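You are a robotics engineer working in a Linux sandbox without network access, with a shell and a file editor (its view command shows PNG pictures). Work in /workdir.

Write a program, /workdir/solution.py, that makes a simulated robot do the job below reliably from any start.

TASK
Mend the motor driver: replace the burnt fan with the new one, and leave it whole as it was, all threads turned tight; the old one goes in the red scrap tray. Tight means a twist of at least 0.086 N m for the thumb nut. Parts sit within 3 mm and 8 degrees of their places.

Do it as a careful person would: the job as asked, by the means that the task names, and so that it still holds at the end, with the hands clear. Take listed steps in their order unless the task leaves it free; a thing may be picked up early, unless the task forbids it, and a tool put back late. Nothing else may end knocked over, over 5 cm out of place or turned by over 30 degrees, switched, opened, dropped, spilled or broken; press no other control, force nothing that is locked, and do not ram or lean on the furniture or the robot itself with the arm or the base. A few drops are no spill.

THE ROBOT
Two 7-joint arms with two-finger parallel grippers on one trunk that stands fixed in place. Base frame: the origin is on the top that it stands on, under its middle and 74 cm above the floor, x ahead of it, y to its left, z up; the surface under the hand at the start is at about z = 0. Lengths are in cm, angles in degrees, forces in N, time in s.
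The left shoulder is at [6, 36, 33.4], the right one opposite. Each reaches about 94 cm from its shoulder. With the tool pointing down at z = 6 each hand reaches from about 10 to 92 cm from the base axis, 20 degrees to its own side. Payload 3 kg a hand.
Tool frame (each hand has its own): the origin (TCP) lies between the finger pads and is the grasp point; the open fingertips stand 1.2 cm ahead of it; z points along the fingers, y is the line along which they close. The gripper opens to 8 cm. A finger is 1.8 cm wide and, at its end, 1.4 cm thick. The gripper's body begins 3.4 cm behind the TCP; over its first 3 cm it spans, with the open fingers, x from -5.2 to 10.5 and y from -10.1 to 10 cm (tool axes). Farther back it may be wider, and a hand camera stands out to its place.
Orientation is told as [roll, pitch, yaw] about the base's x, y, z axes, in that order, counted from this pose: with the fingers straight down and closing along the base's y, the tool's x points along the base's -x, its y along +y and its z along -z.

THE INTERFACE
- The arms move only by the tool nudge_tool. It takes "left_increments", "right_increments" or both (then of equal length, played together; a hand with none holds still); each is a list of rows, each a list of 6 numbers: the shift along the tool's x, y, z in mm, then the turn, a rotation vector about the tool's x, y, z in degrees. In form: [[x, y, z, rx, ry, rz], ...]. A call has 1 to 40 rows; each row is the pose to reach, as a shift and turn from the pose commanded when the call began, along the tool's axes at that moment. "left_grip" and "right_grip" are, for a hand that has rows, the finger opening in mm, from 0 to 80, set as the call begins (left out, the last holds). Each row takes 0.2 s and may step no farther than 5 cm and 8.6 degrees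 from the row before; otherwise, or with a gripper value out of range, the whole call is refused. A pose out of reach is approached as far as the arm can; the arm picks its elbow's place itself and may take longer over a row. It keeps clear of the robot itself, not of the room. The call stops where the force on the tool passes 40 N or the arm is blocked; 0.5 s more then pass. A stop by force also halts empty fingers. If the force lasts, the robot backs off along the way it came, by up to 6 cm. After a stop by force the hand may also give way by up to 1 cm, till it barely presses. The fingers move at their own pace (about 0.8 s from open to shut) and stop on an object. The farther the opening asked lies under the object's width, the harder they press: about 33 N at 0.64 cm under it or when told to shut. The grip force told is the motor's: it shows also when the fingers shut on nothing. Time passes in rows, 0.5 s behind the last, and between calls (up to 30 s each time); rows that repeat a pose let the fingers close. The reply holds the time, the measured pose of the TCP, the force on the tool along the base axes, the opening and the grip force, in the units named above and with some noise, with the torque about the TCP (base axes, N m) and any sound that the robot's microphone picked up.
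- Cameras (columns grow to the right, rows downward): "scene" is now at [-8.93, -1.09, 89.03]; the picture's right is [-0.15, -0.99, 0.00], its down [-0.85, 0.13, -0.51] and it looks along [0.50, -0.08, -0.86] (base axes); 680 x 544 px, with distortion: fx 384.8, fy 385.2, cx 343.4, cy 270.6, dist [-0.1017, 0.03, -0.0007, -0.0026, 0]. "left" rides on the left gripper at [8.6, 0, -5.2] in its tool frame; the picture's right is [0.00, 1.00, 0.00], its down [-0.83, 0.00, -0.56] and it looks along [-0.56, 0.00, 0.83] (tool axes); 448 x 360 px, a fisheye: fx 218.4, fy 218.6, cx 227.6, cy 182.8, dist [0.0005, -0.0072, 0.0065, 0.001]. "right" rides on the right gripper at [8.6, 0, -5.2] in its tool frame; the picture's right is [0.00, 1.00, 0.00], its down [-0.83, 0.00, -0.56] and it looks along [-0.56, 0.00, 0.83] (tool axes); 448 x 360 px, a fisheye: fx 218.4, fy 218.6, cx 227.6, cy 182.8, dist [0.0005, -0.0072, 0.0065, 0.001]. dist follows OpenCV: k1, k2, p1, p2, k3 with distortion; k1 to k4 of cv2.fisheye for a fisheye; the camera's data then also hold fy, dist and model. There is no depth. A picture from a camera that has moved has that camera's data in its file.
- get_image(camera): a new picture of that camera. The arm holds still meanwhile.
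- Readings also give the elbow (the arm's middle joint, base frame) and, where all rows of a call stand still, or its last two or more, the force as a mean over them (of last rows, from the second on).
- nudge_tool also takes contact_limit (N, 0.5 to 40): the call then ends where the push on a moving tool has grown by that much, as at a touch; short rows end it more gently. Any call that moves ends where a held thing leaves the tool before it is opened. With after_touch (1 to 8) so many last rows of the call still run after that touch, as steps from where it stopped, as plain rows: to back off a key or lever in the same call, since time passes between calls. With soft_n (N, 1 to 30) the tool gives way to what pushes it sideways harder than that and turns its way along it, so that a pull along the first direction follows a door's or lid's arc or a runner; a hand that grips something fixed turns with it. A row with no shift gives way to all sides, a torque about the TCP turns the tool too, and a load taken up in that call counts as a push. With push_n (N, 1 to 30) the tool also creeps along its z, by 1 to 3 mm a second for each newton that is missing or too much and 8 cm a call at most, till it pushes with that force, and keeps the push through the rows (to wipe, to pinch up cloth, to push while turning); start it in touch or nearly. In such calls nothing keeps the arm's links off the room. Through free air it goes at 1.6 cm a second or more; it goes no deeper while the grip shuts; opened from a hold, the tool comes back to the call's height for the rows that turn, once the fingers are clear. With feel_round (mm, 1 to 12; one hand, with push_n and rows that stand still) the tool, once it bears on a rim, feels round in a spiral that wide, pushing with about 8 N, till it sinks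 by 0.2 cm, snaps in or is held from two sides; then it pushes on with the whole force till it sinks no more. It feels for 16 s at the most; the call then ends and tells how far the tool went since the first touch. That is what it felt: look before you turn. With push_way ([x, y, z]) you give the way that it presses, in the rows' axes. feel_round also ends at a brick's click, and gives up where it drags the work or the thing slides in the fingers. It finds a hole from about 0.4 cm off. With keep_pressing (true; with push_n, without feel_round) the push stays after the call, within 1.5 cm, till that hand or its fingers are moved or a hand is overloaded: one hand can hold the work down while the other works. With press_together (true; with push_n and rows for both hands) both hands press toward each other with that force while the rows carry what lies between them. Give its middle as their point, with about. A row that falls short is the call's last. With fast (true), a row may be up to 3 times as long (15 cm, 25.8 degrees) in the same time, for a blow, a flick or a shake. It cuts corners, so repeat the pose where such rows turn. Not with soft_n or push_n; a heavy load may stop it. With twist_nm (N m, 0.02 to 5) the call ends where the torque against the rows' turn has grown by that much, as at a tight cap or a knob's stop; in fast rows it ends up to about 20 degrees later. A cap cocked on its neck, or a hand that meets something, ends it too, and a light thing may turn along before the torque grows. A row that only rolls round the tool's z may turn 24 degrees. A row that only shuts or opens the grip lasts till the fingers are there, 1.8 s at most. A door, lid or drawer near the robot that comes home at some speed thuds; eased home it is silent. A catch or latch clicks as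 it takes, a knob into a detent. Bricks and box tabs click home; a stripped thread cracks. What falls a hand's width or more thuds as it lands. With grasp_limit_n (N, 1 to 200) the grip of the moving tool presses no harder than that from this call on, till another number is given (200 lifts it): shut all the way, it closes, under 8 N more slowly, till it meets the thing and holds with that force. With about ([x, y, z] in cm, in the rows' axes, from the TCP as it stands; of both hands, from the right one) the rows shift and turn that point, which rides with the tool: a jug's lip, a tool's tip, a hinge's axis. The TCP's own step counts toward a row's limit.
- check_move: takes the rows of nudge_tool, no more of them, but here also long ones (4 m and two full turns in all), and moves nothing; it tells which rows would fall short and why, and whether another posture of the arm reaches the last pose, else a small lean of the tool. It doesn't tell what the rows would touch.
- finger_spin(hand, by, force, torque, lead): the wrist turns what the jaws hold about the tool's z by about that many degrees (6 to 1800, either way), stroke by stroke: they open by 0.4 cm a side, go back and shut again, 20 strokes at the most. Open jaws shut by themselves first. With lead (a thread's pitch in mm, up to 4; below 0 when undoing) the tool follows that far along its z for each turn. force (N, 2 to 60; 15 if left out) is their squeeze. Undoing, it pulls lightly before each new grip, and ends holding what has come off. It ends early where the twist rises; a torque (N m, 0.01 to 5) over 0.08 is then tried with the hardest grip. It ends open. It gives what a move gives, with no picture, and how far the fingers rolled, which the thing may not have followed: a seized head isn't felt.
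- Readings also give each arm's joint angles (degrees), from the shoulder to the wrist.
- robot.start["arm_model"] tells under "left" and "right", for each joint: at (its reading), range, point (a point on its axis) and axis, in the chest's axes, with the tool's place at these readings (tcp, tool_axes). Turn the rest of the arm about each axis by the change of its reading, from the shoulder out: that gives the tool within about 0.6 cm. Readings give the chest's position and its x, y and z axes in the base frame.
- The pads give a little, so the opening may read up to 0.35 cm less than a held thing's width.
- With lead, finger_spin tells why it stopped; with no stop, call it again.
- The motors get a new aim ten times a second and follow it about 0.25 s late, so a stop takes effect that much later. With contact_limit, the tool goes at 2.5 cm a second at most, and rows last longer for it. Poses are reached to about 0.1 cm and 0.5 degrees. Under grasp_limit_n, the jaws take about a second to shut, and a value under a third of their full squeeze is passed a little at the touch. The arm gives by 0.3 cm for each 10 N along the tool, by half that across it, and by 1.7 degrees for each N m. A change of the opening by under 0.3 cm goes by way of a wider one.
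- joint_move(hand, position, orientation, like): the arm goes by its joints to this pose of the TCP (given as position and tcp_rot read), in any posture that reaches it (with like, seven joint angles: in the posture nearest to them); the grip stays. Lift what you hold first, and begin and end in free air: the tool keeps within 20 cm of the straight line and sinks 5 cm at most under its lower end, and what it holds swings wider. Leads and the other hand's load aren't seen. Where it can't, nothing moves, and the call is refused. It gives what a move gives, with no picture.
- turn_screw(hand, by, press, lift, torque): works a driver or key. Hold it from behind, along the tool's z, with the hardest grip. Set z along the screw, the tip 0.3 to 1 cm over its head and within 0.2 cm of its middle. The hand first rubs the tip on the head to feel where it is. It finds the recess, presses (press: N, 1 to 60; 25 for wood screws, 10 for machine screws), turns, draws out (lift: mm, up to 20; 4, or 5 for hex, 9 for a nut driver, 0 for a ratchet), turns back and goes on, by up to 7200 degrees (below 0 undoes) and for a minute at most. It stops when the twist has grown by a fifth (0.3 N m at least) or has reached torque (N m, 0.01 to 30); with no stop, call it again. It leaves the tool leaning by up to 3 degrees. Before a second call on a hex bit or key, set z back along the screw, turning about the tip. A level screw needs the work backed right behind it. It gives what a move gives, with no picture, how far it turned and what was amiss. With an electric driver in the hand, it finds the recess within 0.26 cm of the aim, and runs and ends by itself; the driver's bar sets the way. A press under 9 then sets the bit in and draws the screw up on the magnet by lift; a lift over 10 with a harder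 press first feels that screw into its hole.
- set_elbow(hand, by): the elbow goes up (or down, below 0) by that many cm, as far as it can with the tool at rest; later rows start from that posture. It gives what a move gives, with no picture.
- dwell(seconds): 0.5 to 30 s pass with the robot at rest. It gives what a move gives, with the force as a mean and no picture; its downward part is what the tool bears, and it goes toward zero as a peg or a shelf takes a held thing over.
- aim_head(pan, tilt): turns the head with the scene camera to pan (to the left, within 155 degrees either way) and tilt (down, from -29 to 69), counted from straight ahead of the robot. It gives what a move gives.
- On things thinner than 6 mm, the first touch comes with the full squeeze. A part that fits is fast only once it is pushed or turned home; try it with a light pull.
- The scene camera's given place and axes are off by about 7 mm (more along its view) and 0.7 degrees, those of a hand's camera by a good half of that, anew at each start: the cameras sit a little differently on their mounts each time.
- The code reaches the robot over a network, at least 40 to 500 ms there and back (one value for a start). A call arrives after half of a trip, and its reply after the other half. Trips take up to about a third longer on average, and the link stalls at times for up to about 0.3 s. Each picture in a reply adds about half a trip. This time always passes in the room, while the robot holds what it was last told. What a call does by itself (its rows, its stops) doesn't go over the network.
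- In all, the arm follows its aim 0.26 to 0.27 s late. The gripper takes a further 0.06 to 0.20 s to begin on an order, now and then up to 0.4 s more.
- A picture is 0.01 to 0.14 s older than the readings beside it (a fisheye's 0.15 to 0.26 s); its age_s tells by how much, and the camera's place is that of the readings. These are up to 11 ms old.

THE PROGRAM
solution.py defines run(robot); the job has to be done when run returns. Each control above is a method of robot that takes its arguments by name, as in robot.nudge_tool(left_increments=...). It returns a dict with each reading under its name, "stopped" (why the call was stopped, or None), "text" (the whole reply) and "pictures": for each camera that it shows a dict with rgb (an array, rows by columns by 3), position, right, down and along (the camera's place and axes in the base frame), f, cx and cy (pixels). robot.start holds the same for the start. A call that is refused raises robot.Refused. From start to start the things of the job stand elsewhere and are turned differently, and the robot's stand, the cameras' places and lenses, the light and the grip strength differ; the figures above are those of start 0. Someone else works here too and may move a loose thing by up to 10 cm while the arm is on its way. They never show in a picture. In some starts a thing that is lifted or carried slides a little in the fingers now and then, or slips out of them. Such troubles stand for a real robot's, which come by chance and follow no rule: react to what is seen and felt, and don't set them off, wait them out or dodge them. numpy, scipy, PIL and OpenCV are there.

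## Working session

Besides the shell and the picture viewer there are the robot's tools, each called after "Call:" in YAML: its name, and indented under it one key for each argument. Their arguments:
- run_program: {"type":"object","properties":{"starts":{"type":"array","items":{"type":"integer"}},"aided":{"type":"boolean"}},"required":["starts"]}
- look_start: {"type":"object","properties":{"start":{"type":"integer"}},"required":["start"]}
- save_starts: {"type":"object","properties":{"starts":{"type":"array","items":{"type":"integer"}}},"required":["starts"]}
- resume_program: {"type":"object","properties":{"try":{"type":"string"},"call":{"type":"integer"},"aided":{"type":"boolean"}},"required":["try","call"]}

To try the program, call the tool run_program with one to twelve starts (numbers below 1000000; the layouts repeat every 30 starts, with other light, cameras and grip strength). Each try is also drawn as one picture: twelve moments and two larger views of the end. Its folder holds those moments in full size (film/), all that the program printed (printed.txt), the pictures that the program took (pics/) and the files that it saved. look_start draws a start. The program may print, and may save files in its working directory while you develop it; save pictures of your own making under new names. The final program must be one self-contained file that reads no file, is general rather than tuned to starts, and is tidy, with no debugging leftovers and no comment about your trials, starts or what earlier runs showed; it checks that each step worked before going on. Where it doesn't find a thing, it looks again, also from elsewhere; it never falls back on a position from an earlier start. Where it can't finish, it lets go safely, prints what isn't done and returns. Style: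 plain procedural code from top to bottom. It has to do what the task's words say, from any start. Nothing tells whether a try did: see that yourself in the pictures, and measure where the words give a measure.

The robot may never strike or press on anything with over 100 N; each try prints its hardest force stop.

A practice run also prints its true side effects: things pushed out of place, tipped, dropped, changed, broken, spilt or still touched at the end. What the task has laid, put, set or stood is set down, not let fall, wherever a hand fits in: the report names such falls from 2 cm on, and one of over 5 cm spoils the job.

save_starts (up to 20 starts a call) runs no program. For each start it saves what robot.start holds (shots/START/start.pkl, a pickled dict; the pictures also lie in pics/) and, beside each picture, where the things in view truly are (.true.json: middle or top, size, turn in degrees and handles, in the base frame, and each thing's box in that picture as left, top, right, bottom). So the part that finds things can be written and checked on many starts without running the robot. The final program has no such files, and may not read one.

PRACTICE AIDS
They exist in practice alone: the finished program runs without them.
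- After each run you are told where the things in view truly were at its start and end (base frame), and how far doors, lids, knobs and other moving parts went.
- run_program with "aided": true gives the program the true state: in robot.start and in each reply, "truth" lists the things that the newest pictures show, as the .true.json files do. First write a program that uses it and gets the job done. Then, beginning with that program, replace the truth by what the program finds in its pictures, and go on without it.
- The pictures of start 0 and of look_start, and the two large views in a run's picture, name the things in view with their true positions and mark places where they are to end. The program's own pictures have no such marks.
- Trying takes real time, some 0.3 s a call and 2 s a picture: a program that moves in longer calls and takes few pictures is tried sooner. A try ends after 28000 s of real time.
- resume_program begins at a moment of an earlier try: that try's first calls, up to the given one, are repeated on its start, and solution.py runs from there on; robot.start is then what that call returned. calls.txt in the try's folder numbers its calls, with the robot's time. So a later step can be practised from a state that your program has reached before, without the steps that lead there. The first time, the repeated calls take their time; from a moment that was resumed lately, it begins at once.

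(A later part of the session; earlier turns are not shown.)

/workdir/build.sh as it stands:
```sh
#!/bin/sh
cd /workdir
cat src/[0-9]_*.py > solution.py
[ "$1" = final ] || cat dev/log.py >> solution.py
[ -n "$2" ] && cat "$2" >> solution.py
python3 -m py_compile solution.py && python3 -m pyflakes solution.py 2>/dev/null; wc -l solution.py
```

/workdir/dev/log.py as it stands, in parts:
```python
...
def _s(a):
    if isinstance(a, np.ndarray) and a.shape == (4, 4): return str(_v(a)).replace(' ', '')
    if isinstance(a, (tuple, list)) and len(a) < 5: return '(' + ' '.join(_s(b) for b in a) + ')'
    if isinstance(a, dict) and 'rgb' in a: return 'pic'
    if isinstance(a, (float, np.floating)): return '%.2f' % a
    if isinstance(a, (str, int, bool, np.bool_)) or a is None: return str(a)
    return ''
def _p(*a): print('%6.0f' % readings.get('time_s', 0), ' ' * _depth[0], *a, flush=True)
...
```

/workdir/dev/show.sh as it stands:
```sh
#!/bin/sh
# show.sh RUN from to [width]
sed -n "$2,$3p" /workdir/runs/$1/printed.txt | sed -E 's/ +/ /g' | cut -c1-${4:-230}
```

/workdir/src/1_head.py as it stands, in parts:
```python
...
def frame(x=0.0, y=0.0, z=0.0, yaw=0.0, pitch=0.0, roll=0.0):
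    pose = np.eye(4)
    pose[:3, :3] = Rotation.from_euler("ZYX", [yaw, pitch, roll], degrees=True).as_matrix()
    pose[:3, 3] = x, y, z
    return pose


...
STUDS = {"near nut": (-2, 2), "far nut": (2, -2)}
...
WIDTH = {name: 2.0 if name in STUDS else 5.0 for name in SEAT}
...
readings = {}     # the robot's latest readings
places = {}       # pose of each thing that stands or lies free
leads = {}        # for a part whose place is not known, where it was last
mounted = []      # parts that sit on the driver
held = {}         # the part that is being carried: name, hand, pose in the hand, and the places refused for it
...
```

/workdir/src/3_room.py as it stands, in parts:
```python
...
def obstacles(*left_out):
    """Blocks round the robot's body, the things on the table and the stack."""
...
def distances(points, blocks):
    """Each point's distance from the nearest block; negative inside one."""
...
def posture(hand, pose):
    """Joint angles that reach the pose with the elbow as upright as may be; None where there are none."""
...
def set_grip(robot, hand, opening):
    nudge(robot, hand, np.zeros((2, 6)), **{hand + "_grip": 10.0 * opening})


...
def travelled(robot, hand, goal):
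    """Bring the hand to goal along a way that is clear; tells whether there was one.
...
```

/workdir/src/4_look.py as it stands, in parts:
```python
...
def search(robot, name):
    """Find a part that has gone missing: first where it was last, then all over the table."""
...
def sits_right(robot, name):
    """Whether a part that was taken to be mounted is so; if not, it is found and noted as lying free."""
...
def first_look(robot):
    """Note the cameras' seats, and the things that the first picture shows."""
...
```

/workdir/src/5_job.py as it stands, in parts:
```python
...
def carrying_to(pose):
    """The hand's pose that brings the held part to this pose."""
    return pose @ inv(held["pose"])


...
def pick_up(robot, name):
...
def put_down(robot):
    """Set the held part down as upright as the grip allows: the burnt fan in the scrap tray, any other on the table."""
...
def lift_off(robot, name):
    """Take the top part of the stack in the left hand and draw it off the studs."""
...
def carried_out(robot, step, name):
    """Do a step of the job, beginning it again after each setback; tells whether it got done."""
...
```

```bash
cd /workdir && dev/show.sh 028_start19 362 470 200 | grep -v "travelled\|set_grip\|can_glide\|settle \|roll_hand"; echo; dev/show.sh 028_start0 372 470 200 | grep -v "travelled\|set_grip\|can_glide\|settle \|roll_hand"
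```

```text
 1117 glide left [20.07,5.96,1.45,1.57,0.0,-0.0] 0.30 4 -> True at [20.13,5.87,1.45,1.4,0.0,0.1] j3 -1 gap 3.24 F[0.2, 0.1, -0.9] T0.02 
 1119 take_hold left near nut [20.07,5.96,-0.0,1.57,0.0,-0.0] [0.0,0.0,1.45,0.0,0.0,0.0] -> None [-0.05,0.0,-1.46,0.0,0.0,0.0]
 1124 ! glide left [20.12,5.87,13.0,1.4,0.0,0.1] touch=12 the near nut has slipped out of the fingers
 1124 ! pick_up near nut the near nut has slipped out of the fingers
 1124 ! slip_over_studs near nut the near nut has slipped out of the fingers
Setback: the near nut has slipped out of the fingers.
 1127 rise left 13.00 -> None at [20.25,5.9,12.93,1.4,0.0,0.1] j3 5 gap 2.58 F[0.8, 0.6, 0.0] T0.03 
 1127 > slip_over_studs near nut
 1127 > pick_up near nut
 1127 > search near nut
 1127 > examine near nut 11
 1130 picture 46 left thumb nut (20.0, 5.9, 0.7) y112.0 t0
 1137 picture 47 left 
 1142 picture 48 left 
 1150 picture 49 left 
 1150 is_seated pic near nut -> False 
 1150 is_seated pic near nut -> False 
 1150 is_seated pic near nut -> False 
 1150 is_seated pic near nut -> False 
 1150 fallen_pose (pic pic pic pic) near nut 11 -> ([19.92,6.01,0.04,-0.13,3.99,3.55] 0.87) 
 1150 fallen_pose (pic pic pic pic) near nut 1.50 -> ([20.04,5.92,0.01,30.79,-0.97,0.73] 0.87) 
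 1150 fallen_pose (pic pic pic pic) near nut 1.50 -> ([20.02,5.86,1.51,15.34,-3.47,-172.91] 0.80) 
 1150 settled (pic pic pic pic) near nut [20.04,5.92,0.01,30.79,-0.97,0.73] -> [20.04,5.91,0.01,0.0,0.0,0.0] 
 1150 examine near nut 11 -> True 
 1150 is_on_studs near nut -> False 
 1150 best_grip near nut () -> (left [0.0,0.0,1.45,0.0,0.0,0.0] 3.20) 
 1186 picture 50 left 
 1186 likeliest pic near nut 0.15 -> ([20.0,5.9,-0.0,0.19,0.0,0.0] 0.97) 
 1186 spotted pic near nut 0.15 -> [20.0,5.9,-0.0,0.19,0.0,0.0] 
 1186 best_grip near nut () -> (left [0.0,0.0,1.45,0.0,0.0,0.0] 3.20) 
 1197 glide left [20.0,5.9,3.65,0.19,0.0,0.0] -> True at [19.97,5.9,3.67,0.3,0.2,-0.0] j3 2 gap 3.19 F[0.2, 0.1, 0.3] T0.03 
 1199 picture 51 left 
 1203 glide left [20.03,5.9,1.45,0.19,0.0,0.0] 0.30 4 -> True at [20.1,5.89,1.42,-0.2,-0.3,-0.1] j3 -2 gap 3.19 F[-0.3, 0.4, -0.2] T0.03 
 1204 take_hold left near nut [20.03,5.9,-0.0,0.19,0.0,0.0] [0.0,0.0,1.45,0.0,0.0,0.0] -> None [-0.05,0.0,-1.4,0.0,0.3,0.0]
 1210 glide left [20.08,5.91,13.0,-0.2,-0.3,-0.1] touch=12 -> True at [19.96,5.91,13.01,-0.2,-0.3,0.0] j3 5 gap 1.90 F[-0.7, 0.3, -0.8] T-0.01 
 1213 picture 52 left thumb nut (30.1, 8.3, 12.1) y112.0 t0
 1213 follow_slide pic -> None [-0.03,-0.01,-1.45,-0.0,0.3,0.0]
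 1217 press 8 4 -> 9.19 at [30.14,8.36,10.64,-0.1,-0.3,-0.1] j3 -3 gap 1.93 F[-1.7, 1.2, 2.5] T0.0 
 1217 > tighten near nut
 1380 spin 1 force=20 torque=0.12 -> the twist at the wrist rose to the torque asked for at [30.11,8.35,10.22,-21.6,-0.3,0.0] j3 24 gap 3.13 F[1.0, -0.9, -0.7] T0.02 fingers rolled: 11.0 / strokes: 2 
 1388 rise left 13.00 -> None at [30.13,8.36,12.99,-5.8,-0.3,0.0] j3 24 gap 3.20 F[0.0, 0.4, -0.3] T0.01 
 1391 picture 53 left new fan (31.7, 6.3, 6.0) y-91.0 t0; dust filter (32.1, 6.3, 7.4) y-91.0 t0; fan guard (32.1, 6.3, 8.3) y-91.0 t0; thumb nut (30.1, 8.4, 9.5) y78.0 t0; thumb nut (34.0, 4.3, 9.5) 
 1391 aligned_by_lid pic [32.12,6.32,-0.0,-0.26,-0.0,-0.0] -> [32.08,6.34,-0.0,-0.54,-0.0,-0.0] 
 1391 is_seated pic near nut -> True 
 1391 rise left 13.00 -> None at [36.77,9.26,13.05,-0.2,-0.1,-0.2] j3 20 gap 3.20 F[0.0, -0.6, -0.1] T0.01 
 1391 route [[34, 16, 16, 0], [10, 78, 48, 90]] cpu 0.9 
The driver is mended.
cameras {'left': '[-8.92,-0.11,5.47,90.37,-0.57,145.39]', 'right': '[-8.6,0.01,5.15,90.02,-0.05,145.72]', 'scene': '[1.9,1.08,-0.51,-0.0,0.0,-0.0]'}
 
 
 
 
 
 
 
 
 
 
 
 
 
 
 
 
 
 
 
 
 
 
 
 
 
 
 
 
 

 877 take_hold left far nut [25.96,-13.82,-0.0,90.36,0.0,-0.0] [0.0,0.0,1.45,-45.0,0.0,0.0] -> None [-0.02,0.0,-1.42,0.0,-0.1,-0.0]
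 882 glide left [26.01,-13.84,13.0,45.4,0.1,0.0] touch=12 -> True at [25.9,-13.84,13.01,45.4,0.1,0.0] j3 -22 gap 1.89 F[0.7, -0.1, -0.6] T0.02 
 886 swing ended the far nut has slipped out of the fingers at [29.19,-5.63,12.82,0.0,0.0,-0.1] j3 -1 gap 2.61 F[0.5, -0.5, -0.3] T0.02 goal [29.14,-5.65,12.87,0.37,0.1,-0.0]
 886 ! slip_over_studs far nut the far nut has slipped out of the fingers
Setback: the far nut has slipped out of the fingers.
 886 > slip_over_studs far nut
 886 > pick_up far nut
 886 > search far nut
 886 > examine far nut 11
 888 picture 49 left thumb nut (26.9, -11.6, 0.7) y168.0 t0
 894 picture 50 left 
 894 route None cpu 0.0 [53.8, 1.2, 8.7, 143.1, -0.4, 35.6, -117.3]
 898 picture 51 left 
 904 picture 52 left 
 904 is_seated pic far nut -> False 
 904 is_seated pic far nut -> False 
 904 is_seated pic far nut -> False 
 904 is_seated pic far nut -> False 
 904 fallen_pose (pic pic pic pic) far nut 11 -> ([26.87,-11.64,0.0,104.73,0.0,0.0] 0.78) 
 930 picture 53 left 
 936 picture 54 left 
 940 picture 55 left 
 946 picture 56 left 
 946 fallen_pose (pic pic pic pic) far nut 1.50 -> ([26.86,-11.61,0.0,50.14,0.0,0.0] 0.84) 
 946 fallen_pose (pic pic pic pic) far nut 1.50 -> ([26.85,-11.62,1.46,-22.18,0.02,-177.06] 0.77) 
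 946 settled (pic pic pic pic) far nut [26.86,-11.61,0.0,50.14,0.0,0.0] -> [26.86,-11.61,0.0,0.0,0.0,0.0] 
 946 examine far nut 11 -> True 
 946 is_on_studs far nut -> False 
 946 best_grip far nut () -> (left [-0.0,-0.45,1.45,90.0,0.0,0.0] 3.20) 
 964 picture 57 left 
 964 likeliest pic far nut 0.15 -> ([26.86,-11.65,-0.0,-0.33,0.0,-0.0] 0.94) 
 964 spotted pic far nut 0.15 -> [26.86,-11.65,-0.0,-0.33,0.0,-0.0] 
 964 best_grip far nut () -> (left [-0.0,-0.45,1.45,90.0,0.0,0.0] 3.20) 
 972 glide left [26.86,-12.1,3.65,89.67,0.0,0.0] -> True at [26.86,-12.05,3.67,89.6,0.1,0.1] j3 7 gap 3.20 F[0.0, 0.5, -0.8] T0.0 
 973 picture 58 left 
 979 glide left [26.87,-12.06,1.45,89.67,0.0,0.0] 0.30 4 -> True at [26.82,-12.01,1.45,89.6,0.1,0.1] j3 12 gap 3.20 F[-1.3, 0.5, 0.0] T-0.01 
 980 take_hold left far nut [26.87,-11.61,-0.0,-0.33,0.0,-0.0] [-0.0,-0.45,1.45,90.0,0.0,0.0] -> None [0.4,0.0,-1.43,0.0,-0.1,0.0]
 985 glide left [26.81,-12.01,13.0,89.6,0.1,0.1] touch=12 -> True at [26.8,-12.08,12.98,89.7,-0.3,0.0] j3 22 gap 1.92 F[0.3, -0.2, 0.4] T-0.02 
 993 picture 59 left thumb nut (29.1, -5.7, 12.2) y78.0 t0
 993 follow_slide pic -> None [0.3,0.01,-1.41,-0.0,-0.1,-0.0]
 998 press 8 4 -> 9.23 at [28.78,-5.66,10.64,0.4,0.0,0.0] j3 -1 gap 1.92 F[-0.7, 1.0, 3.7] T0.01 
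 998 > tighten far nut
 1149 spin 1 force=20 torque=0.12 -> the twist at the wrist rose to the torque asked for at [29.2,-5.66,10.21,-18.5,-0.1,0.1] j3 18 gap 3.14 F[0.2, -0.6, 0.5] T0.01 fingers rolled: 18.0 / strokes: 2 /
 1157 rise left 13.00 -> None at [29.17,-5.68,12.98,-8.1,-0.1,-0.0] j3 18 gap 3.25 F[0.6, -0.4, 0.8] T-0.03 
 1157 route [[32, -1, 15, 0], [32, -1, 13, 0]] cpu 0.9 
 1161 picture 60 left dust filter (27.2, -3.7, 7.4) y-90.0 t0; fan guard (27.2, -3.7, 8.3) y-90.0 t0; thumb nut (29.2, -5.6, 9.5) y47.0 t0
 1161 aligned_by_lid pic [27.11,-3.67,-0.0,0.37,0.0,-0.0] -> [27.17,-3.67,-0.0,0.55,0.0,-0.0] 
 1161 is_seated pic far nut -> True 
 1161 > slip_over_studs near nut
 1161 > pick_up near nut
 1161 is_on_studs near nut -> False 
 1161 best_grip near nut () -> (left [0.0,0.0,1.45,0.0,0.0,0.0] 3.20) 
 1161 route [[32, -1, 15, 0], [16, -4, 13, -1]] cpu 0.9 
 1170 picture 61 left 
 1170 likeliest pic near nut 0.15 -> ([16.07,-3.96,-0.0,-0.63,0.0,0.0] 0.97) 
 1170 spotted pic near nut 0.15 -> [16.07,-3.96,-0.0,-0.63,0.0,0.0] 
 1170 best_grip near nut () -> (left [0.0,0.0,1.45,0.0,0.0,0.0] 3.20) 
 1180 glide left [16.07,-3.96,3.65,-0.63,0.0,0.0] -> True at [16.13,-3.97,3.61,-0.9,0.0,0.0] j3 7 gap 3.25 F[-0.1, 0.4, -0.3] T0.0 
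 1181 picture 62 left 
```

```bash
cd /workdir && cat > dev/x_drop.py <<'EOF'

class _Over(Exception): pass
_noted = noted
def noted(reply):
    if reply.get('time_s', 0) > 1750: raise _Over()
    return _noted(reply)
def drop_pose(name, rng):
    d = places['driver']; w = WIDTH[name] / 2; u = rng.uniform(); yaw = rng.choice([0, 0, -90, 180]) + rng.uniform(-30, 30)
    if u < 0.3:
        a = rng.uniform(0, 6.28); v = np.array([np.cos(a), np.sin(a)]); v /= np.abs(v).max()
        return 'stack', d @ frame(*(v * (2.5 + rng.uniform(-0.2, 0.8) * w)), 11.5, yaw)
    if u < 0.65:
        e = rng.uniform(-0.1, 0.8) * w; k = rng.integers(4)
        xy = [(4.14 + e, rng.uniform(-4, 9)), (-5.8 - e, rng.uniform(-4, 9)), (rng.uniform(-5, 4), -4.9 - e), (rng.uniform(-5, 4), 9.95 + e)][k]
        return 'lid', d @ frame(*xy, 11.8, yaw)
    if u < 0.75:
        return 'tray', places['scrap tray'] @ frame(yaw=90 * rng.integers(4)) @ frame(6.5 + rng.uniform(-0.5, 0.5) * w, rng.uniform(-4, 4), 11.5, yaw)
    while True:
        p = np.array([rng.uniform(18, 40), rng.uniform(-15, 25), 0.5])
        if distances(p[None], obstacles())[0] > 4.5: return 'leaned', frame(*p[:2], rng.uniform(9, 12), rng.uniform(-180, 180), rng.uniform(35, 70))
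def drop(robot, rng):
    name, hand = held['name'], held['hand']
    for _ in range(30):
        kind, pose = drop_pose(name, rng)
        if posture(hand, carrying_to(pose)) is not None and travelled(robot, hand, carrying_to(pose)): break
    held.clear(); set_grip(robot, hand, 8); noted(robot.dwell(seconds=2))
    leads[name] = frame(*rng.uniform(-3, 3, 2)) @ pose
    _p('DROP', name, kind, _s(pose))
def _run(robot):
    noted(robot.start); mounted[:] = ["burnt fan", "filter", "guard", *STUDS]
    seed = int(abs(readings['left_position'][0]) * 100 + abs(readings['right_position'][1]) * 100)
    rng = np.random.default_rng(seed)
    def get(robot, name):
        if name in mounted and sits_right(robot, name): lift_off(robot, name)
        elif not held: pick_up(robot, name)
    def dropped(robot, name):
        get(robot, name); drop(robot, rng)
    def recover(step, name):
        ok = carried_out(robot, dropped, name) and carried_out(robot, step, name)
        _p('RECOVERED' if ok else 'LOST', name)
        if not ok and held: carried_out(robot, give_up, name)
        return ok
    try:
        first_look(robot); carried_out(robot, locate, 'driver')
        if seed % 3:
            for _ in range(2):
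                if not recover(fetch, 'new fan'): break
            if held: put_down(robot)
            for _ in range(4):
                if not recover(fetch, 'near nut'): break
        else:
            for name in ("near nut", "far nut", "guard", "filter", "burnt fan"):
                if name in STUDS: carried_out(robot, take_off, name)
                else: recover(take_off, name)
            recover(fetch, 'new fan')
    except _Over: print('TIME')
EOF
./build.sh dev dev/x_drop.py
```

```text
1771 solution.py
```

Call:
run_program:
  starts: [1,2,5,6,7,9,10,13,24,28,29,16]
  aided: true

```text
start 1: the program ran to its end; ended at 1225 s after 460 calls; force stops 0; side effects: driver fan is still touched; picture: runs/031_start1/film.png
truly, at the start (base frame, cm): new fan middle [25.2, 25.3, 1.4], turned -159.0 degrees; dust filter middle [32.1, 1.3, 7.4], turned -90.0 degrees; fan guard middle [32.1, 1.3, 8.3], turned -90.0 degrees; thumb nut middle [30.1, 3.3, 9.5], turned -90.0 degrees; thumb nut middle [34.1, -0.7, 9.5], turned -90.0 degrees; burnt fan middle [31.7, 1.3, 6.0], turned -90.0 degrees; red scrap tray top [28.1, -23.5, 0.4], turned -71.0 degrees; motor driver leaflet middle [60.9, 10.5, 13.3], turned -86.0 degrees; motor driver middle [31.0, 3.8, 4.8], turned -90.0 degrees; scrap tray middle [28.1, -23.5, 1.5], turned -71.0 degrees
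truly, at the end (base frame, cm): new fan middle [31.7, 1.4, 12.5], turned -90.0 degrees; dust filter middle [17.5, 6.5, 0.5], turned -131.0 degrees; fan guard middle [40.1, 15.9, 0.5], turned 90.0 degrees; thumb nut middle [20.0, 2.0, 0.7], turned 89.0 degrees; thumb nut middle [42.0, -8.0, 0.7], turned 87.0 degrees; burnt fan middle [28.5, -23.3, 1.4], turned 109.0 degrees; red scrap tray top [28.1, -23.5, 0.4], turned -71.0 degrees; new fan rotor middle [32.1, 1.4, 12.4], turned to 11.7 degrees (shut 0.0, open 360.0); motor driver middle [31.0, 3.9, 4.8], turned -90.0 degrees; burnt fan rotor middle [28.1, -23.5, 1.4], turned to -1.6 degrees (shut 0.0, open 360.0); scrap tray middle [28.1, -23.5, 1.5], turned -71.0 degrees; motor driver leaflet middle [60.9, 10.5, 13.3], turned -86.0 degrees; spares tray middle [23.9, 27.0, 0.7], turned -93.0 degrees
truly, parts that move: new fan rotor turns from 0 (shut) to 360 (open) degrees: -0 at the start, -0 to 25.8 on the way, 11.7 at the end; burnt fan rotor turns from 0 (shut) to 360 (open) degrees: 0 at the start, -1.6 to 0 on the way, -1.6 at the end

start 2: the program ran to its end; ended at 1182 s after 462 calls; force stops 1, the hardest at 40 N; side effects: none; picture: runs/031_start2/film.png
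truly, at the start (base frame, cm): new fan middle [33.5, 7.7, 1.0], turned -178.0 degrees; dust filter middle [32.1, -8.7, 7.4], turned -90.0 degrees; fan guard middle [32.1, -8.7, 8.3], turned -90.0 degrees; thumb nut middle [30.1, -6.7, 9.5], turned -90.0 degrees; thumb nut middle [34.1, -10.7, 9.5], turned -90.0 degrees; burnt fan middle [31.7, -8.7, 6.0], turned -90.0 degrees; red scrap tray top [32.5, -30.7, 0.4], turned -97.0 degrees; motor driver leaflet middle [56.5, -17.9, 13.3], turned -83.0 degrees; scrap tray middle [32.5, -30.7, 1.5], turned -97.0 degrees; new fan rotor middle [33.5, 7.3, 1.0], turned to -0.0 degrees (shut 0.0, open 360.0); spares tray middle [32.1, 20.3, 0.7], turned -114.0 degrees; motor driver middle [31.0, -6.2, 4.8], turned -90.0 degrees
truly, at the end (base frame, cm): new fan middle [45.3, 9.9, 2.5], turned -71.0 degrees; dust filter middle [32.0, -8.6, 7.4], turned -91.0 degrees; fan guard middle [32.0, -8.6, 8.3], turned -91.0 degrees; thumb nut middle [43.0, -4.8, 0.8], turned -89.0 degrees; thumb nut middle [34.0, -10.7, 9.5], turned -91.0 degrees; burnt fan middle [31.6, -8.6, 6.0], turned -91.0 degrees; red scrap tray top [32.5, -30.7, 0.4], turned -97.0 degrees; motor driver middle [30.9, -6.1, 4.8], turned -91.0 degrees; motor driver leaflet middle [56.5, -17.9, 13.3], turned -83.0 degrees; new fan rotor middle [45.6, 9.6, 2.5], turned to 6.3 degrees (shut 0.0, open 360.0); scrap tray middle [32.5, -30.7, 1.5], turned -97.0 degrees; spares tray middle [32.1, 20.3, 0.7], turned -114.0 degrees
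truly, parts that move: new fan rotor turns from 0 (shut) to 360 (open) degrees: -0 at the start, -9.1 to 7.4 on the way, 6.3 at the end

start 5: the program ran to its end; ended at 1751 s after 671 calls; force stops 1, the hardest at 40 N; side effects: none; picture: runs/031_start5/film.png
truly, at the start (base frame, cm): new fan middle [37.1, 23.8, 1.0], turned -81.0 degrees; dust filter middle [32.1, 6.3, 7.4], turned -90.0 degrees; fan guard middle [32.1, 6.3, 8.3], turned -90.0 degrees; thumb nut middle [30.1, 8.3, 9.5], turned -90.0 degrees; thumb nut middle [34.1, 4.3, 9.5], turned -90.0 degrees; burnt fan middle [31.7, 6.3, 6.0], turned -90.0 degrees; red scrap tray top [27.4, -19.7, 0.4], turned -67.0 degrees; motor driver leaflet middle [58.6, 8.8, 13.3], turned -100.0 degrees; new fan rotor middle [37.5, 23.9, 1.0], turned to -0.0 degrees (shut 0.0, open 360.0); scrap tray middle [27.4, -19.7, 1.5], turned -67.0 degrees; spares tray middle [25.7, 36.6, 0.7], turned -98.0 degrees; motor driver middle [31.0, 8.8, 4.8], turned -90.0 degrees
truly, at the end (base frame, cm): new fan middle [41.6, 13.9, 1.0], turned -90.0 degrees; dust filter middle [32.2, 6.0, 7.4], turned -88.0 degrees; fan guard middle [32.2, 6.0, 8.3], turned -88.0 degrees; thumb nut middle [33.9, 3.6, 10.9], turned 150.0 degrees; thumb nut middle [34.3, 4.0, 9.5], turned -87.0 degrees; burnt fan middle [31.8, 5.9, 6.0], turned -88.0 degrees; red scrap tray top [27.4, -19.7, 0.4], turned -67.0 degrees; motor driver middle [31.1, 8.4, 4.8], turned -88.0 degrees; new fan rotor middle [42.0, 14.0, 1.0], turned to 13.1 degrees (shut 0.0, open 360.0); motor driver leaflet middle [58.6, 8.8, 13.3], turned -100.0 degrees; scrap tray middle [27.4, -19.7, 1.5], turned -67.0 degrees; spares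 tray middle [25.7, 36.6, 0.7], turned -98.0 degrees
truly, parts that move: new fan rotor turns from 0 (shut) to 360 (open) degrees: -0 at the start, -0 to 30.2 on the way, 13.1 at the end

start 6: the program ran to its end; ended at 1756 s after 638 calls; force stops 0; side effects: none; picture: runs/031_start6/film.png
truly, at the start (base frame, cm): new fan middle [14.3, 18.5, 1.0], turned 6.0 degrees; dust filter middle [27.1, -3.7, 7.4], turned -90.0 degrees; fan guard middle [27.1, -3.7, 8.3], turned -90.0 degrees; thumb nut middle [25.1, -1.7, 9.5], turned -90.0 degrees; thumb nut middle [29.1, -5.7, 9.5], turned -90.0 degrees; burnt fan middle [26.7, -3.7, 6.0], turned -90.0 degrees; red scrap tray top [23.7, -21.4, 0.4], turned -70.0 degrees; motor driver leaflet middle [52.0, -0.5, 13.3], turned -84.0 degrees; scrap tray middle [23.7, -21.4, 1.5], turned -70.0 degrees; spares tray middle [29.4, 25.0, 0.7], turned -59.0 degrees
truly, at the end (base frame, cm): new fan middle [35.6, -12.0, 1.0], turned -90.0 degrees; dust filter middle [27.1, -3.7, 7.4], turned -90.0 degrees; fan guard middle [27.1, -3.7, 8.3], turned -90.0 degrees; thumb nut middle [44.1, 29.6, 0.8], turned 151.0 degrees; thumb nut middle [29.1, -5.7, 9.5], turned -90.0 degrees; burnt fan middle [26.7, -3.7, 6.0], turned -90.0 degrees; red scrap tray top [23.8, -21.9, 0.4], turned -68.0 degrees; spares tray middle [29.4, 25.0, 0.7], turned -59.0 degrees; motor driver leaflet middle [52.0, -0.5, 13.3], turned -84.0 degrees; motor driver middle [26.0, -1.2, 4.8], turned -90.0 degrees
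truly, parts that move: new fan rotor turns from 0 (shut) to 360 (open) degrees: -0 at the start, -91.8 to -0 on the way, -91.8 at the end

start 7: the program ran to its end; ended at 1457 s after 540 calls; force stops 0; side effects: driver fan is still touched; picture: runs/031_start7/film.png
truly, at the start (base frame, cm): new fan middle [20.4, 22.1, 1.0], turned 89.0 degrees; dust filter middle [27.1, 6.3, 7.4], turned -90.0 degrees; fan guard middle [27.1, 6.3, 8.3], turned -90.0 degrees; thumb nut middle [25.1, 8.3, 9.5], turned -90.0 degrees; thumb nut middle [29.1, 4.3, 9.5], turned -90.0 degrees; burnt fan middle [26.7, 6.3, 6.0], turned -90.0 degrees; red scrap tray top [28.6, -22.1, 0.4], turned -67.0 degrees; motor driver leaflet middle [49.5, 15.5, 13.3], turned -92.0 degrees; scrap tray middle [28.6, -22.1, 1.5], turned -67.0 degrees; spares tray middle [20.8, 34.1, 0.7], turned -90.0 degrees; new fan rotor middle [20.0, 22.1, 1.0], turned to -0.0 degrees (shut 0.0, open 360.0); motor driver middle [26.0, 8.8, 4.8], turned -90.0 degrees
truly, at the end (base frame, cm): new fan middle [26.6, 6.4, 12.4], turned 89.0 degrees; dust filter middle [18.1, 15.7, 0.5], turned -4.0 degrees; fan guard middle [34.4, 10.4, 0.5], turned -80.0 degrees; thumb nut middle [16.1, 6.0, 0.7], turned 92.0 degrees; thumb nut middle [28.0, -3.9, 0.7], turned 177.0 degrees; burnt fan middle [28.9, -22.4, 1.4], turned -127.0 degrees; red scrap tray top [28.6, -22.1, 0.4], turned -67.0 degrees; new fan rotor middle [27.0, 6.4, 12.5], turned to -13.0 degrees (shut 0.0, open 360.0); motor driver middle [26.0, 8.9, 4.8], turned -90.0 degrees; motor driver leaflet middle [49.5, 15.5, 13.3], turned -92.0 degrees; burnt fan rotor middle [28.6, -22.1, 1.5], turned to 1.3 degrees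 (shut 0.0, open 360.0); scrap tray middle [28.6, -22.1, 1.5], turned -67.0 degrees; spares tray middle [20.8, 34.1, 0.7], turned -90.0 degrees
truly, parts that move: new fan rotor turns from 0 (shut) to 360 (open) degrees: -0 at the start, -13 to -0 on the way, -13 at the end; burnt fan rotor turns from 0 (shut) to 360 (open) degrees: -0 at the start, -0.3 to 1.3 on the way, 1.3 at the end

start 9: the program ran to its end; ended at 1752 s after 736 calls; force stops 0; side effects: none; picture: runs/031_start9/film.png
truly, at the start (base frame, cm): new fan middle [42.5, 18.8, 1.0], turned -112.0 degrees; dust filter middle [32.1, 6.3, 7.4], turned -90.0 degrees; fan guard middle [32.1, 6.3, 8.3], turned -90.0 degrees; thumb nut middle [30.1, 8.3, 9.5], turned -90.0 degrees; thumb nut middle [34.1, 4.3, 9.5], turned -90.0 degrees; burnt fan middle [31.7, 6.3, 6.0], turned -90.0 degrees; red scrap tray top [36.0, -21.2, 0.4], turned -78.0 degrees; motor driver leaflet middle [59.7, 14.9, 13.3], turned -94.0 degrees; new fan rotor middle [42.8, 18.7, 1.0], turned to -0.0 degrees (shut 0.0, open 360.0); spares tray middle [35.5, 33.6, 0.7], turned -59.0 degrees; scrap tray middle [36.0, -21.2, 1.5], turned -78.0 degrees
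truly, at the end (base frame, cm): new fan middle [41.4, 14.0, 1.0], turned -90.0 degrees; dust filter middle [32.1, 6.3, 7.4], turned -90.0 degrees; fan guard middle [32.1, 6.3, 8.3], turned -90.0 degrees; thumb nut middle [23.7, 6.3, 0.7], turned -69.0 degrees; thumb nut middle [34.0, 4.3, 9.5], turned -90.0 degrees; burnt fan middle [31.7, 6.3, 6.0], turned -90.0 degrees; red scrap tray top [36.0, -21.2, 0.4], turned -78.0 degrees; motor driver middle [31.0, 8.8, 4.8], turned -90.0 degrees; new fan rotor middle [41.8, 14.0, 1.0], turned to -26.0 degrees (shut 0.0, open 360.0); spares tray middle [35.5, 33.6, 0.7], turned -59.0 degrees; scrap tray middle [36.0, -21.2, 1.5], turned -78.0 degrees; motor driver leaflet middle [59.7, 14.9, 13.3], turned -94.0 degrees
truly, parts that move: new fan rotor turns from 0 (shut) to 360 (open) degrees: -0 at the start, -27.1 to 25.8 on the way, -26 at the end

start 10: the program ran to its end; ended at 1235 s after 431 calls; force stops 0; side effects: none; picture: runs/031_start10/film.png
truly, at the start (base frame, cm): new fan middle [25.2, 25.5, 1.4], turned -79.0 degrees; dust filter middle [27.1, -3.7, 7.4], turned -90.0 degrees; fan guard middle [27.1, -3.7, 8.3], turned -90.0 degrees; thumb nut middle [25.1, -1.7, 9.5], turned -90.0 degrees; thumb nut middle [29.1, -5.7, 9.5], turned -90.0 degrees; burnt fan middle [26.7, -3.7, 6.0], turned -90.0 degrees; red scrap tray top [25.1, -22.0, 0.4], turned -81.0 degrees; motor driver leaflet middle [49.5, -2.1, 13.3], turned -89.0 degrees; scrap tray middle [25.1, -22.0, 1.5], turned -81.0 degrees
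truly, at the end (base frame, cm): new fan middle [29.7, 11.7, 1.0], turned 134.0 degrees; dust filter middle [27.0, -3.6, 7.4], turned -91.0 degrees; fan guard middle [27.0, -3.6, 8.3], turned -91.0 degrees; thumb nut middle [32.9, 12.3, 2.7], turned 85.0 degrees; thumb nut middle [29.0, -5.7, 9.5], turned -91.0 degrees; burnt fan middle [26.6, -3.6, 6.0], turned -91.0 degrees; red scrap tray top [25.0, -22.2, 0.4], turned -80.0 degrees; cleaning caddy middle [26.0, 75.2, 1.5], turned -90.0 degrees
truly, parts that move: new fan rotor turns from 0 (shut) to 360 (open) degrees: -0 at the start, -36.2 to 7.5 on the way, -35.5 at the end

start 13: the program ran to its end; ended at 1057 s after 352 calls; force stops 0; side effects: none; picture: runs/031_start13/film.png
truly, at the start (base frame, cm): new fan middle [41.5, 35.7, 1.0], turned 72.0 degrees; dust filter middle [32.1, 6.3, 7.4], turned -90.0 degrees; fan guard middle [32.1, 6.3, 8.3], turned -90.0 degrees; thumb nut middle [30.1, 8.3, 9.5], turned -90.0 degrees; thumb nut middle [34.1, 4.3, 9.5], turned -90.0 degrees; burnt fan middle [31.7, 6.3, 6.0], turned -90.0 degrees; red scrap tray top [28.7, -11.9, 0.4], turned -98.0 degrees; new fan rotor middle [41.1, 35.8, 1.0], turned to -0.0 degrees (shut 0.0, open 360.0); motor driver leaflet middle [59.9, 14.4, 13.3], turned -94.0 degrees; spares tray middle [27.3, 28.9, 0.7], turned -93.0 degrees; scrap tray middle [28.7, -11.9, 1.5], turned -98.0 degrees
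truly, at the end (base frame, cm): new fan middle [31.5, -1.8, 1.0], turned -89.0 degrees; dust filter middle [16.0, -6.1, 0.5], turned 89.0 degrees; fan guard middle [42.0, -12.0, 0.5], turned 90.0 degrees; thumb nut middle [20.0, 6.0, 0.7], turned -87.0 degrees; thumb nut middle [42.1, -2.0, 0.7], turned 93.0 degrees; burnt fan middle [26.4, -14.5, 1.4], turned 21.0 degrees; red scrap tray top [28.6, -12.2, 0.4], turned -98.0 degrees; new fan rotor middle [31.1, -1.8, 1.1], turned to 17.5 degrees (shut 0.0, open 360.0); motor driver middle [31.0, 8.8, 4.8], turned -90.0 degrees; scrap tray middle [28.6, -12.2, 1.5], turned -98.0 degrees; burnt fan rotor middle [26.2, -14.1, 1.4], turned to -0.1 degrees (shut 0.0, open 360.0); motor driver leaflet middle [59.9, 14.4, 13.3], turned -94.0 degrees; spares tray middle [27.3, 28.9, 0.7], turned -93.0 degrees
truly, parts that move: new fan rotor turns from 0 (shut) to 360 (open) degrees: -0 at the start, -2 to 17.5 on the way, 17.5 at the end; burnt fan rotor turns from 0 (shut) to 360 (open) degrees: 0 at the start, -0.1 to 0 on the way, -0.1 at the end

start 24: the program ran to its end; ended at 1635 s after 623 calls; force stops 0; side effects: none; picture: runs/031_start24/film.png
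truly, at the start (base frame, cm): new fan middle [13.4, 17.4, 1.0], turned -89.0 degrees; dust filter middle [27.1, 6.3, 7.4], turned -90.0 degrees; fan guard middle [27.1, 6.3, 8.3], turned -90.0 degrees; thumb nut middle [25.1, 8.3, 9.5], turned -90.0 degrees; thumb nut middle [29.1, 4.3, 9.5], turned -90.0 degrees; burnt fan middle [26.7, 6.3, 6.0], turned -90.0 degrees; red scrap tray top [30.1, -21.8, 0.4], turned -87.0 degrees; motor driver leaflet middle [53.8, 11.1, 13.3], turned -82.0 degrees; scrap tray middle [30.1, -21.8, 1.5], turned -87.0 degrees; spares tray middle [24.4, 31.0, 0.7], turned -85.0 degrees
truly, at the end (base frame, cm): new fan middle [35.4, -4.0, 1.0], turned -90.0 degrees; dust filter middle [27.1, 6.3, 7.4], turned -90.0 degrees; fan guard middle [27.1, 6.3, 8.3], turned -90.0 degrees; thumb nut middle [26.9, 9.9, 4.3], turned -108.0 degrees; thumb nut middle [29.0, 4.3, 9.5], turned -90.0 degrees; burnt fan middle [26.7, 6.3, 6.0], turned -90.0 degrees; red scrap tray top [30.1, -21.8, 0.4], turned -87.0 degrees; motor driver middle [26.0, 8.8, 4.8], turned -90.0 degrees; new fan rotor middle [35.8, -4.0, 1.0], turned to 18.1 degrees (shut 0.0, open 360.0); spares tray middle [24.4, 31.0, 0.7], turned -85.0 degrees; motor driver leaflet middle [53.8, 11.2, 13.3], turned -82.0 degrees; scrap tray middle [30.1, -21.8, 1.5], turned -87.0 degrees
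truly, parts that move: new fan rotor turns from 0 (shut) to 360 (open) degrees: -0 at the start, -0.8 to 44.8 on the way, 18.1 at the end

start 28: the program ran to its end; ended at 1567 s after 559 calls; force stops 0; side effects: driver nut is still touched; picture: runs/031_start28/film.png
truly, at the start (base frame, cm): new fan middle [20.8, 23.5, 1.0], turned -105.0 degrees; dust filter middle [27.1, 6.3, 7.4], turned -90.0 degrees; fan guard middle [27.1, 6.3, 8.3], turned -90.0 degrees; thumb nut middle [25.1, 8.3, 9.5], turned -90.0 degrees; thumb nut middle [29.1, 4.3, 9.5], turned -90.0 degrees; burnt fan middle [26.7, 6.3, 6.0], turned -90.0 degrees; red scrap tray top [24.8, -23.0, 0.4], turned -94.0 degrees; motor driver leaflet middle [51.5, 8.6, 13.3], turned -72.0 degrees
truly, at the end (base frame, cm): new fan middle [35.7, -2.0, 1.0], turned -90.0 degrees; dust filter middle [27.3, 5.9, 7.4], turned -88.0 degrees; fan guard middle [27.3, 5.9, 8.3], turned -88.0 degrees; thumb nut middle [29.4, 4.3, 10.9], turned 93.0 degrees; thumb nut middle [29.3, 4.0, 9.5], turned -87.0 degrees; burnt fan middle [26.9, 5.9, 6.0], turned -88.0 degrees; red scrap tray top [24.8, -23.0, 0.4], turned -94.0 degrees; motor driver middle [26.1, 8.4, 4.8], turned -88.0 degrees; new fan rotor middle [36.1, -2.0, 1.0], turned to -21.4 degrees (shut 0.0, open 360.0); motor driver leaflet middle [51.5, 8.6, 13.3], turned -72.0 degrees; scrap tray middle [24.8, -23.0, 1.5], turned -94.0 degrees; spares tray middle [19.8, 36.8, 0.7], turned -92.0 degrees
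truly, parts that move: new fan rotor turns from 0 (shut) to 360 (open) degrees: -0 at the start, -21.5 to 5.6 on the way, -21.4 at the end

start 29: the program ran to its end; ended at 1395 s after 541 calls; force stops 0; side effects: driver fan is still touched; picture: runs/031_start29/film.png
truly, at the start (base frame, cm): new fan middle [16.4, 21.4, 1.0], turned 68.0 degrees; dust filter middle [32.1, 6.3, 7.4], turned -90.0 degrees; fan guard middle [32.1, 6.3, 8.3], turned -90.0 degrees; thumb nut middle [30.1, 8.3, 9.5], turned -90.0 degrees; thumb nut middle [34.1, 4.3, 9.5], turned -90.0 degrees; burnt fan middle [31.7, 6.3, 6.0], turned -90.0 degrees; red scrap tray top [30.9, -19.3, 0.4], turned -86.0 degrees; motor driver leaflet middle [54.1, -5.9, 13.3], turned -97.0 degrees; scrap tray middle [30.9, -19.3, 1.5], turned -86.0 degrees; motor driver middle [31.0, 8.8, 4.8], turned -90.0 degrees
truly, at the end (base frame, cm): new fan middle [31.6, 6.3, 12.5], turned -90.0 degrees; dust filter middle [33.9, 22.0, 0.5], turned 0.0 degrees; fan guard middle [24.0, -3.9, 0.5], turned 180.0 degrees; thumb nut middle [20.1, 6.0, 0.7], turned 95.0 degrees; thumb nut middle [31.9, -3.8, 0.7], turned 180.0 degrees; burnt fan middle [31.3, -19.3, 1.4], turned 94.0 degrees; red scrap tray top [30.9, -19.3, 0.4], turned -86.0 degrees; new fan rotor middle [32.0, 6.3, 12.4], turned to -21.1 degrees (shut 0.0, open 360.0); motor driver middle [31.0, 8.9, 4.8], turned -90.0 degrees; motor driver leaflet middle [54.1, -5.9, 13.3], turned -97.0 degrees; burnt fan rotor middle [30.9, -19.3, 1.4], turned to 0.0 degrees (shut 0.0, open 360.0); scrap tray middle [30.9, -19.3, 1.5], turned -86.0 degrees; spares tray middle [26.6, 33.5, 0.7], turned -90.0 degrees
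truly, parts that move: new fan rotor turns from 0 (shut) to 360 (open) degrees: -0 at the start, -23.5 to -0 on the way, -21.1 at the end; burnt fan rotor turns from 0 (shut) to 360 (open) degrees: 0 at the start, 0 to 0 on the way, 0 at the end

start 16: the program ran to its end; ended at 1754 s after 708 calls; force stops 0; side effects: driver nut is still touched; picture: runs/031_start16/film.png
truly, at the start (base frame, cm): new fan middle [38.9, 19.4, 1.0], turned 125.0 degrees; dust filter middle [27.1, 6.3, 7.4], turned -90.0 degrees; fan guard middle [27.1, 6.3, 8.3], turned -90.0 degrees; thumb nut middle [25.1, 8.3, 9.5], turned -90.0 degrees; thumb nut middle [29.1, 4.3, 9.5], turned -90.0 degrees; burnt fan middle [26.7, 6.3, 6.0], turned -90.0 degrees; red scrap tray top [22.0, -18.4, 0.4], turned -76.0 degrees; motor driver leaflet middle [55.5, 6.9, 13.3], turned -90.0 degrees; new fan rotor middle [38.6, 19.2, 1.0], turned to 0.0 degrees (shut 0.0, open 360.0); spares tray middle [30.8, 37.0, 0.7], turned -88.0 degrees
truly, at the end (base frame, cm): new fan middle [35.6, -2.1, 1.0], turned -90.0 degrees; dust filter middle [27.0, 6.4, 7.4], turned -91.0 degrees; fan guard middle [27.0, 6.4, 8.3], turned -91.0 degrees; thumb nut middle [35.9, 12.1, 12.3], turned 29.0 degrees; thumb nut middle [28.9, 4.3, 9.5], turned -91.0 degrees; burnt fan middle [26.6, 6.4, 6.0], turned -91.0 degrees; red scrap tray top [22.0, -18.4, 0.4], turned -76.0 degrees; motor driver middle [25.9, 8.9, 4.8], turned -91.0 degrees; new fan rotor middle [36.0, -2.1, 1.0], turned to 6.1 degrees (shut 0.0, open 360.0); motor driver leaflet middle [55.5, 6.9, 13.3], turned -90.0 degrees; spares tray middle [30.8, 37.0, 0.7], turned -88.0 degrees; scrap tray middle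 [22.0, -18.4, 1.5], turned -76.0 degrees
truly, parts that move: new fan rotor turns from 0 (shut) to 360 (open) degrees: 0 at the start, -11.3 to 20.9 on the way, 6.1 at the end
```

```bash
cd /workdir && cat > dev/dig2.py <<'EOF'
import sys,re,glob
for d in sorted(glob.glob('/workdir/runs/%s*'%sys.argv[1]),key=lambda d:int(d.split('start')[-1])):
    print('==',d.split('/')[-1]); cur=''
    for i,l in enumerate(open(d+'/printed.txt')):
        l=l.strip()
        if m:=re.search(r'^(\d+) +DROP (\w+ \w+|guard|filter) (\w+)',l): print(cur) if cur else 0; cur=' %d@%s %s/%s:'%(i+1,m[1],m[2],m[3])
        elif m:=re.search(r'settled .* -> (\[.*\])',l):
            v=eval(m[1]); import math; t=math.degrees(math.acos(math.cos(math.radians(v[4]))*math.cos(math.radians(v[5])))); cur+=' (%.0f,%.0f,%.1f t%.0f)'%(*v[:3],t)
        elif m:=re.search(r'take_hold (\w).* -> None (\[.*\])',l): v=eval(m[2]); cur+=' %s%.0f'%(m[1],v[4] if abs(v[5])<90 else 180-v[4])
        elif l.startswith('Setback'): cur+=' !%d[%s]'%(i+1,l[9:-1].replace('the ',''))
        elif 'force on the tool passed' in l: cur+=' FORCE%d'%(i+1)
        elif m:=re.search(r'^(\d+) +(RECOVERED|LOST)',l): print(cur,m[2],m[1]); cur=''
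        elif l.startswith('TIME'): cur+=' TIME'
    print(cur)
EOF
python3 dev/dig2.py 031
```

```text
== 031_start1
 l0 l0 l-0
 129@533 guard/stack: (35,6,3.6 t0) l-0 RECOVERED 620
 l-0
 201@644 filter/lid: (18,6,0.0 t0) RECOVERED 700
 l0
 245@734 burnt fan/lid: (25,-10,0.1 t0) l-0 RECOVERED 859
 r0
 367@985 new fan/lid: (34,19,2.0 t180) l180 (42,30,0.1 t0) l0 RECOVERED 1225

== 031_start2
 l-0
 47@87 new fan/stack: (18,-15,2.1 t180) l180 (46,10,2.6 t90) !132[no hand reaches new fan] !137[no hand reaches new fan] !142[no hand reaches new fan] !147[no hand reaches new fan] !152[no hand reaches new fan] !157[no hand reaches new fan] !162[no hand reaches new fan] LOST 250
 l0
 193@467 near nut/leaned: (14,12,1.5 t180) !249[fingers missed near nut] (13,6,1.5 t180) FORCE295 l215 (10,-7,1.3 t103) l90 (19,-18,0.1 t0) l-0 RECOVERED 968
 501@976 near nut/lid: (36,-13,3.6 t0) l15 l-0 RECOVERED 1108
 600@1117 near nut/lid: (43,-5,0.2 t29) !644[no hand reaches near nut] !649[no hand reaches near nut] !654[no hand reaches near nut] !659[no hand reaches near nut] !664[no hand reaches near nut] !669[no hand reaches near nut] !674[no hand reaches near nut] LOST 1182

== 031_start5
 l0
 46@92 new fan/stack: (35,20,0.0 t0) l0 l-0 RECOVERED 253
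 133@261 new fan/stack: (43,10,2.0 t180) !178[fingers met something beside new fan] (43,10,2.1 t180) !214[fingers met something beside new fan] (43,10,2.0 t180) l180 (42,21,2.1 t180) l180 (44,33,0.1 t0) l-0 RECOVERED 691
 l0
 425@916 near nut/stack: (32,13,5.0 t180) l185 (18,3,1.5 t180) l215 (18,-1,0.9 t87) l-70 (16,2,0.1 t0) l-0 RECOVERED 1306
 617@1314 near nut/stack: (31,4,10.5 t151) !655[fingers missed near nut] (30,8,10.3 t180) !694[fingers missed near nut] (30,4,10.2 t180) !728[fingers met something beside near nut] (31,6,10.3 t180) !765[fingers missed near nut] (30,7,10.2 t180) FORCE811 !814[right arm was stopped on its way] TIME
== 031_start6
 r-0
 65@144 new fan/stack: (17,-10,2.1 t180) l180 (42,34,0.0 t0) l-0 !167[new fan has slipped out of fingers] (42,34,0.1 t0) l0 RECOVERED 471
 213@478 new fan/stack: (18,-10,2.0 t180) r180 !277[new fan has slipped out of fingers] (17,-10,2.0 t180) r180 (40,-31,0.0 t0) l-0 RECOVERED 816
 l0
 425@1052 near nut/lid: (30,12,0.0 t0) l0 RECOVERED 1170
 481@1181 near nut/leaned: (36,9,0.0 t0) l0 RECOVERED 1265
 528@1273 near nut/tray: (38,-19,1.4 t180) l145 (35,-32,1.0 t91) l-60 (42,-32,0.1 t0) l0 RECOVERED 1607
 678@1618 near nut/lid: (37,-3,1.1 t95) l240 TIME
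== 031_start7
 l0 l0 l-0
 132@551 guard/lid: (34,10,0.1 t0) RECOVERED 571
 l0
 170@609 filter/lid: (18,16,0.2 t0) RECOVERED 706
 l-0
 236@752 burnt fan/tray: (34,-32,2.5 t88) l0 (50,-18,0.1 t0) (50,-18,0.0 t0) l0 (29,-22,0.4 t0) RECOVERED 1099
 r0
 442@1175 new fan/stack: (36,7,2.6 t166) !489[fingers met something beside new fan] (36,7,2.6 t168) l165 (10,-8,0.0 t0) l0 RECOVERED 1456

== 031_start9
 l-0
 45@86 new fan/stack: (35,20,2.5 t90) l55 (24,-4,2.0 t180) l145 (20,-5,2.5 t89) l55 (20,-4,0.1 t0) l0 RECOVERED 486
 279@492 new fan/lid: (22,-6,2.1 t180) l215 (11,-12,2.0 t180) l145 (20,-5,2.5 t90) l55 (18,-2,0.0 t0) l0 RECOVERED 957
 l0 !652[near nut has slipped out of fingers] (37,-11,0.0 t0) l0
 702@1289 near nut/lid: (31,20,1.4 t180) l210 (23,-5,1.0 t87) l-60 (22,-4,0.1 t0) l0 RECOVERED 1572
 853@1580 near nut/tray: (35,-20,0.5 t0) l0 RECOVERED 1687
 908@1706 near nut/lid: TIME
== 031_start10
 r0
 67@135 new fan/stack: (21,-13,3.1 t143) l180 (40,30,0.1 t0) l0 RECOVERED 368
 174@374 new fan/lid: (9,-7,0.0 t0) l0 RECOVERED 478
 l0
 288@714 near nut/leaned: (46,71,0.9 t89) !368[fingers met something beside near nut] (38,74,1.4 t180) !408[hand met something over near nut] (38,74,1.5 t180) !440[hand met something over near nut] (38,74,1.4 t180) !472[hand met something over near nut] (38,74,1.5 t180) !504[hand met something over near nut] (37,74,-0.6 t31) !529[no hand reaches near nut] !534[no hand reaches near nut] LOST 1234

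== 031_start13
 l0 l0 l0
 134@614 guard/tray: (23,-10,3.0 t0) l0 RECOVERED 714
 l-0
 203@747 filter/stack: (29,0,1.9 t51) l0 RECOVERED 845
 l0
 275@879 burnt fan/leaned: (26,-14,0.4 t0) RECOVERED 946
 l-0
 326@995 new fan/stack: (31,-2,2.0 t180) !362[no hand reaches new fan] !367[no hand reaches new fan] !372[no hand reaches new fan] !377[no hand reaches new fan] !382[no hand reaches new fan] !387[no hand reaches new fan] !392[no hand reaches new fan] LOST 1056

== 031_start16
 l0
 54@106 new fan/leaned: (36,3,2.0 t180) l180 (34,-9,2.6 t91) l-0 (46,-24,0.0 t0) l-0 RECOVERED 398
 209@405 new fan/lid: (38,-3,2.6 t90) l120 (45,-28,-0.0 t0) l-0 RECOVERED 581
 l0
 357@789 near nut/leaned: (19,22,0.1 t0) r-0 !448[near nut has been moved] (34,25,0.1 t0) l-15 l0 RECOVERED 1161
 554@1170 near nut/leaned: (26,27,1.5 t180) l215 (50,37,1.0 t89) l80 (48,37,0.0 t0) l-0 RECOVERED 1562
 721@1567 near nut/stack: (27,17,0.4 t49) r-30 l-0 TIME
== 031_start24
 r-15
 65@116 new fan/lid: (40,18,0.6 t12) !113[fingers missed new fan] (39,20,0.1 t0) l0 l-0 RECOVERED 352
 195@358 new fan/stack: (13,8,0.1 t0) l0 RECOVERED 487
 l0
 329@714 near nut/leaned: (22,-5,1.5 t180) l215 (15,-6,0.8 t73) l45 (20,-6,0.3 t33) l5 RECOVERED 1036
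 489@1045 near nut/leaned: (22,-9,1.5 t180) !568[fingers missed near nut] (28,-10,1.4 t180) l210 (15,-6,0.8 t72) l40 (18,-6,0.3 t35) l0 RECOVERED 1611
 721@1616 near nut/stack: (27,10,5.0 t180) !745[no hand reaches near nut] !750[no hand reaches near nut] !755[no hand reaches near nut] !760[no hand reaches near nut] !765[no hand reaches near nut] !770[no hand reaches near nut] !775[no hand reaches near nut] LOST 1634

== 031_start28
 !62[new fan has been moved] (15,22,-0.0 t0) r-15
 137@276 new fan/stack: (31,14,5.5 t180) l180 (38,39,2.5 t89) l0 (38,40,0.1 t0) l-0 RECOVERED 585
 292@592 new fan/tray: (40,-16,2.0 t180) l180 (47,-24,0.1 t0) l-0 RECOVERED 774
 l0
 439@1005 near nut/stack: (25,5,10.3 t180) !472[fingers met something beside near nut] (25,5,10.3 t180) !507[fingers met something beside near nut] (25,8,10.3 t180) !543[fingers missed near nut] (25,4,10.3 t180) !577[fingers met something beside near nut] (25,4,10.2 t180) !612[fingers met something beside near nut] (25,4,10.2 t180) !647[fingers met something beside near nut] (25,4,10.2 t180) !682[fingers met something beside near nut] LOST 1566

== 031_start29
 l0 l0 l0
 132@556 guard/tray: (28,-26,3.0 t0) l-0 RECOVERED 648
 l0
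 201@678 filter/lid: (23,9,1.4 t27) l-0 RECOVERED 794
 l0
 281@858 burnt fan/stack: (38,7,2.0 t37) l-10 RECOVERED 971
 r-0
 387@1048 new fan/lid: (19,19,2.1 t180) l145 (46,29,2.5 t91) l55 (44,23,0.1 t0) l0 RECOVERED 1395
```

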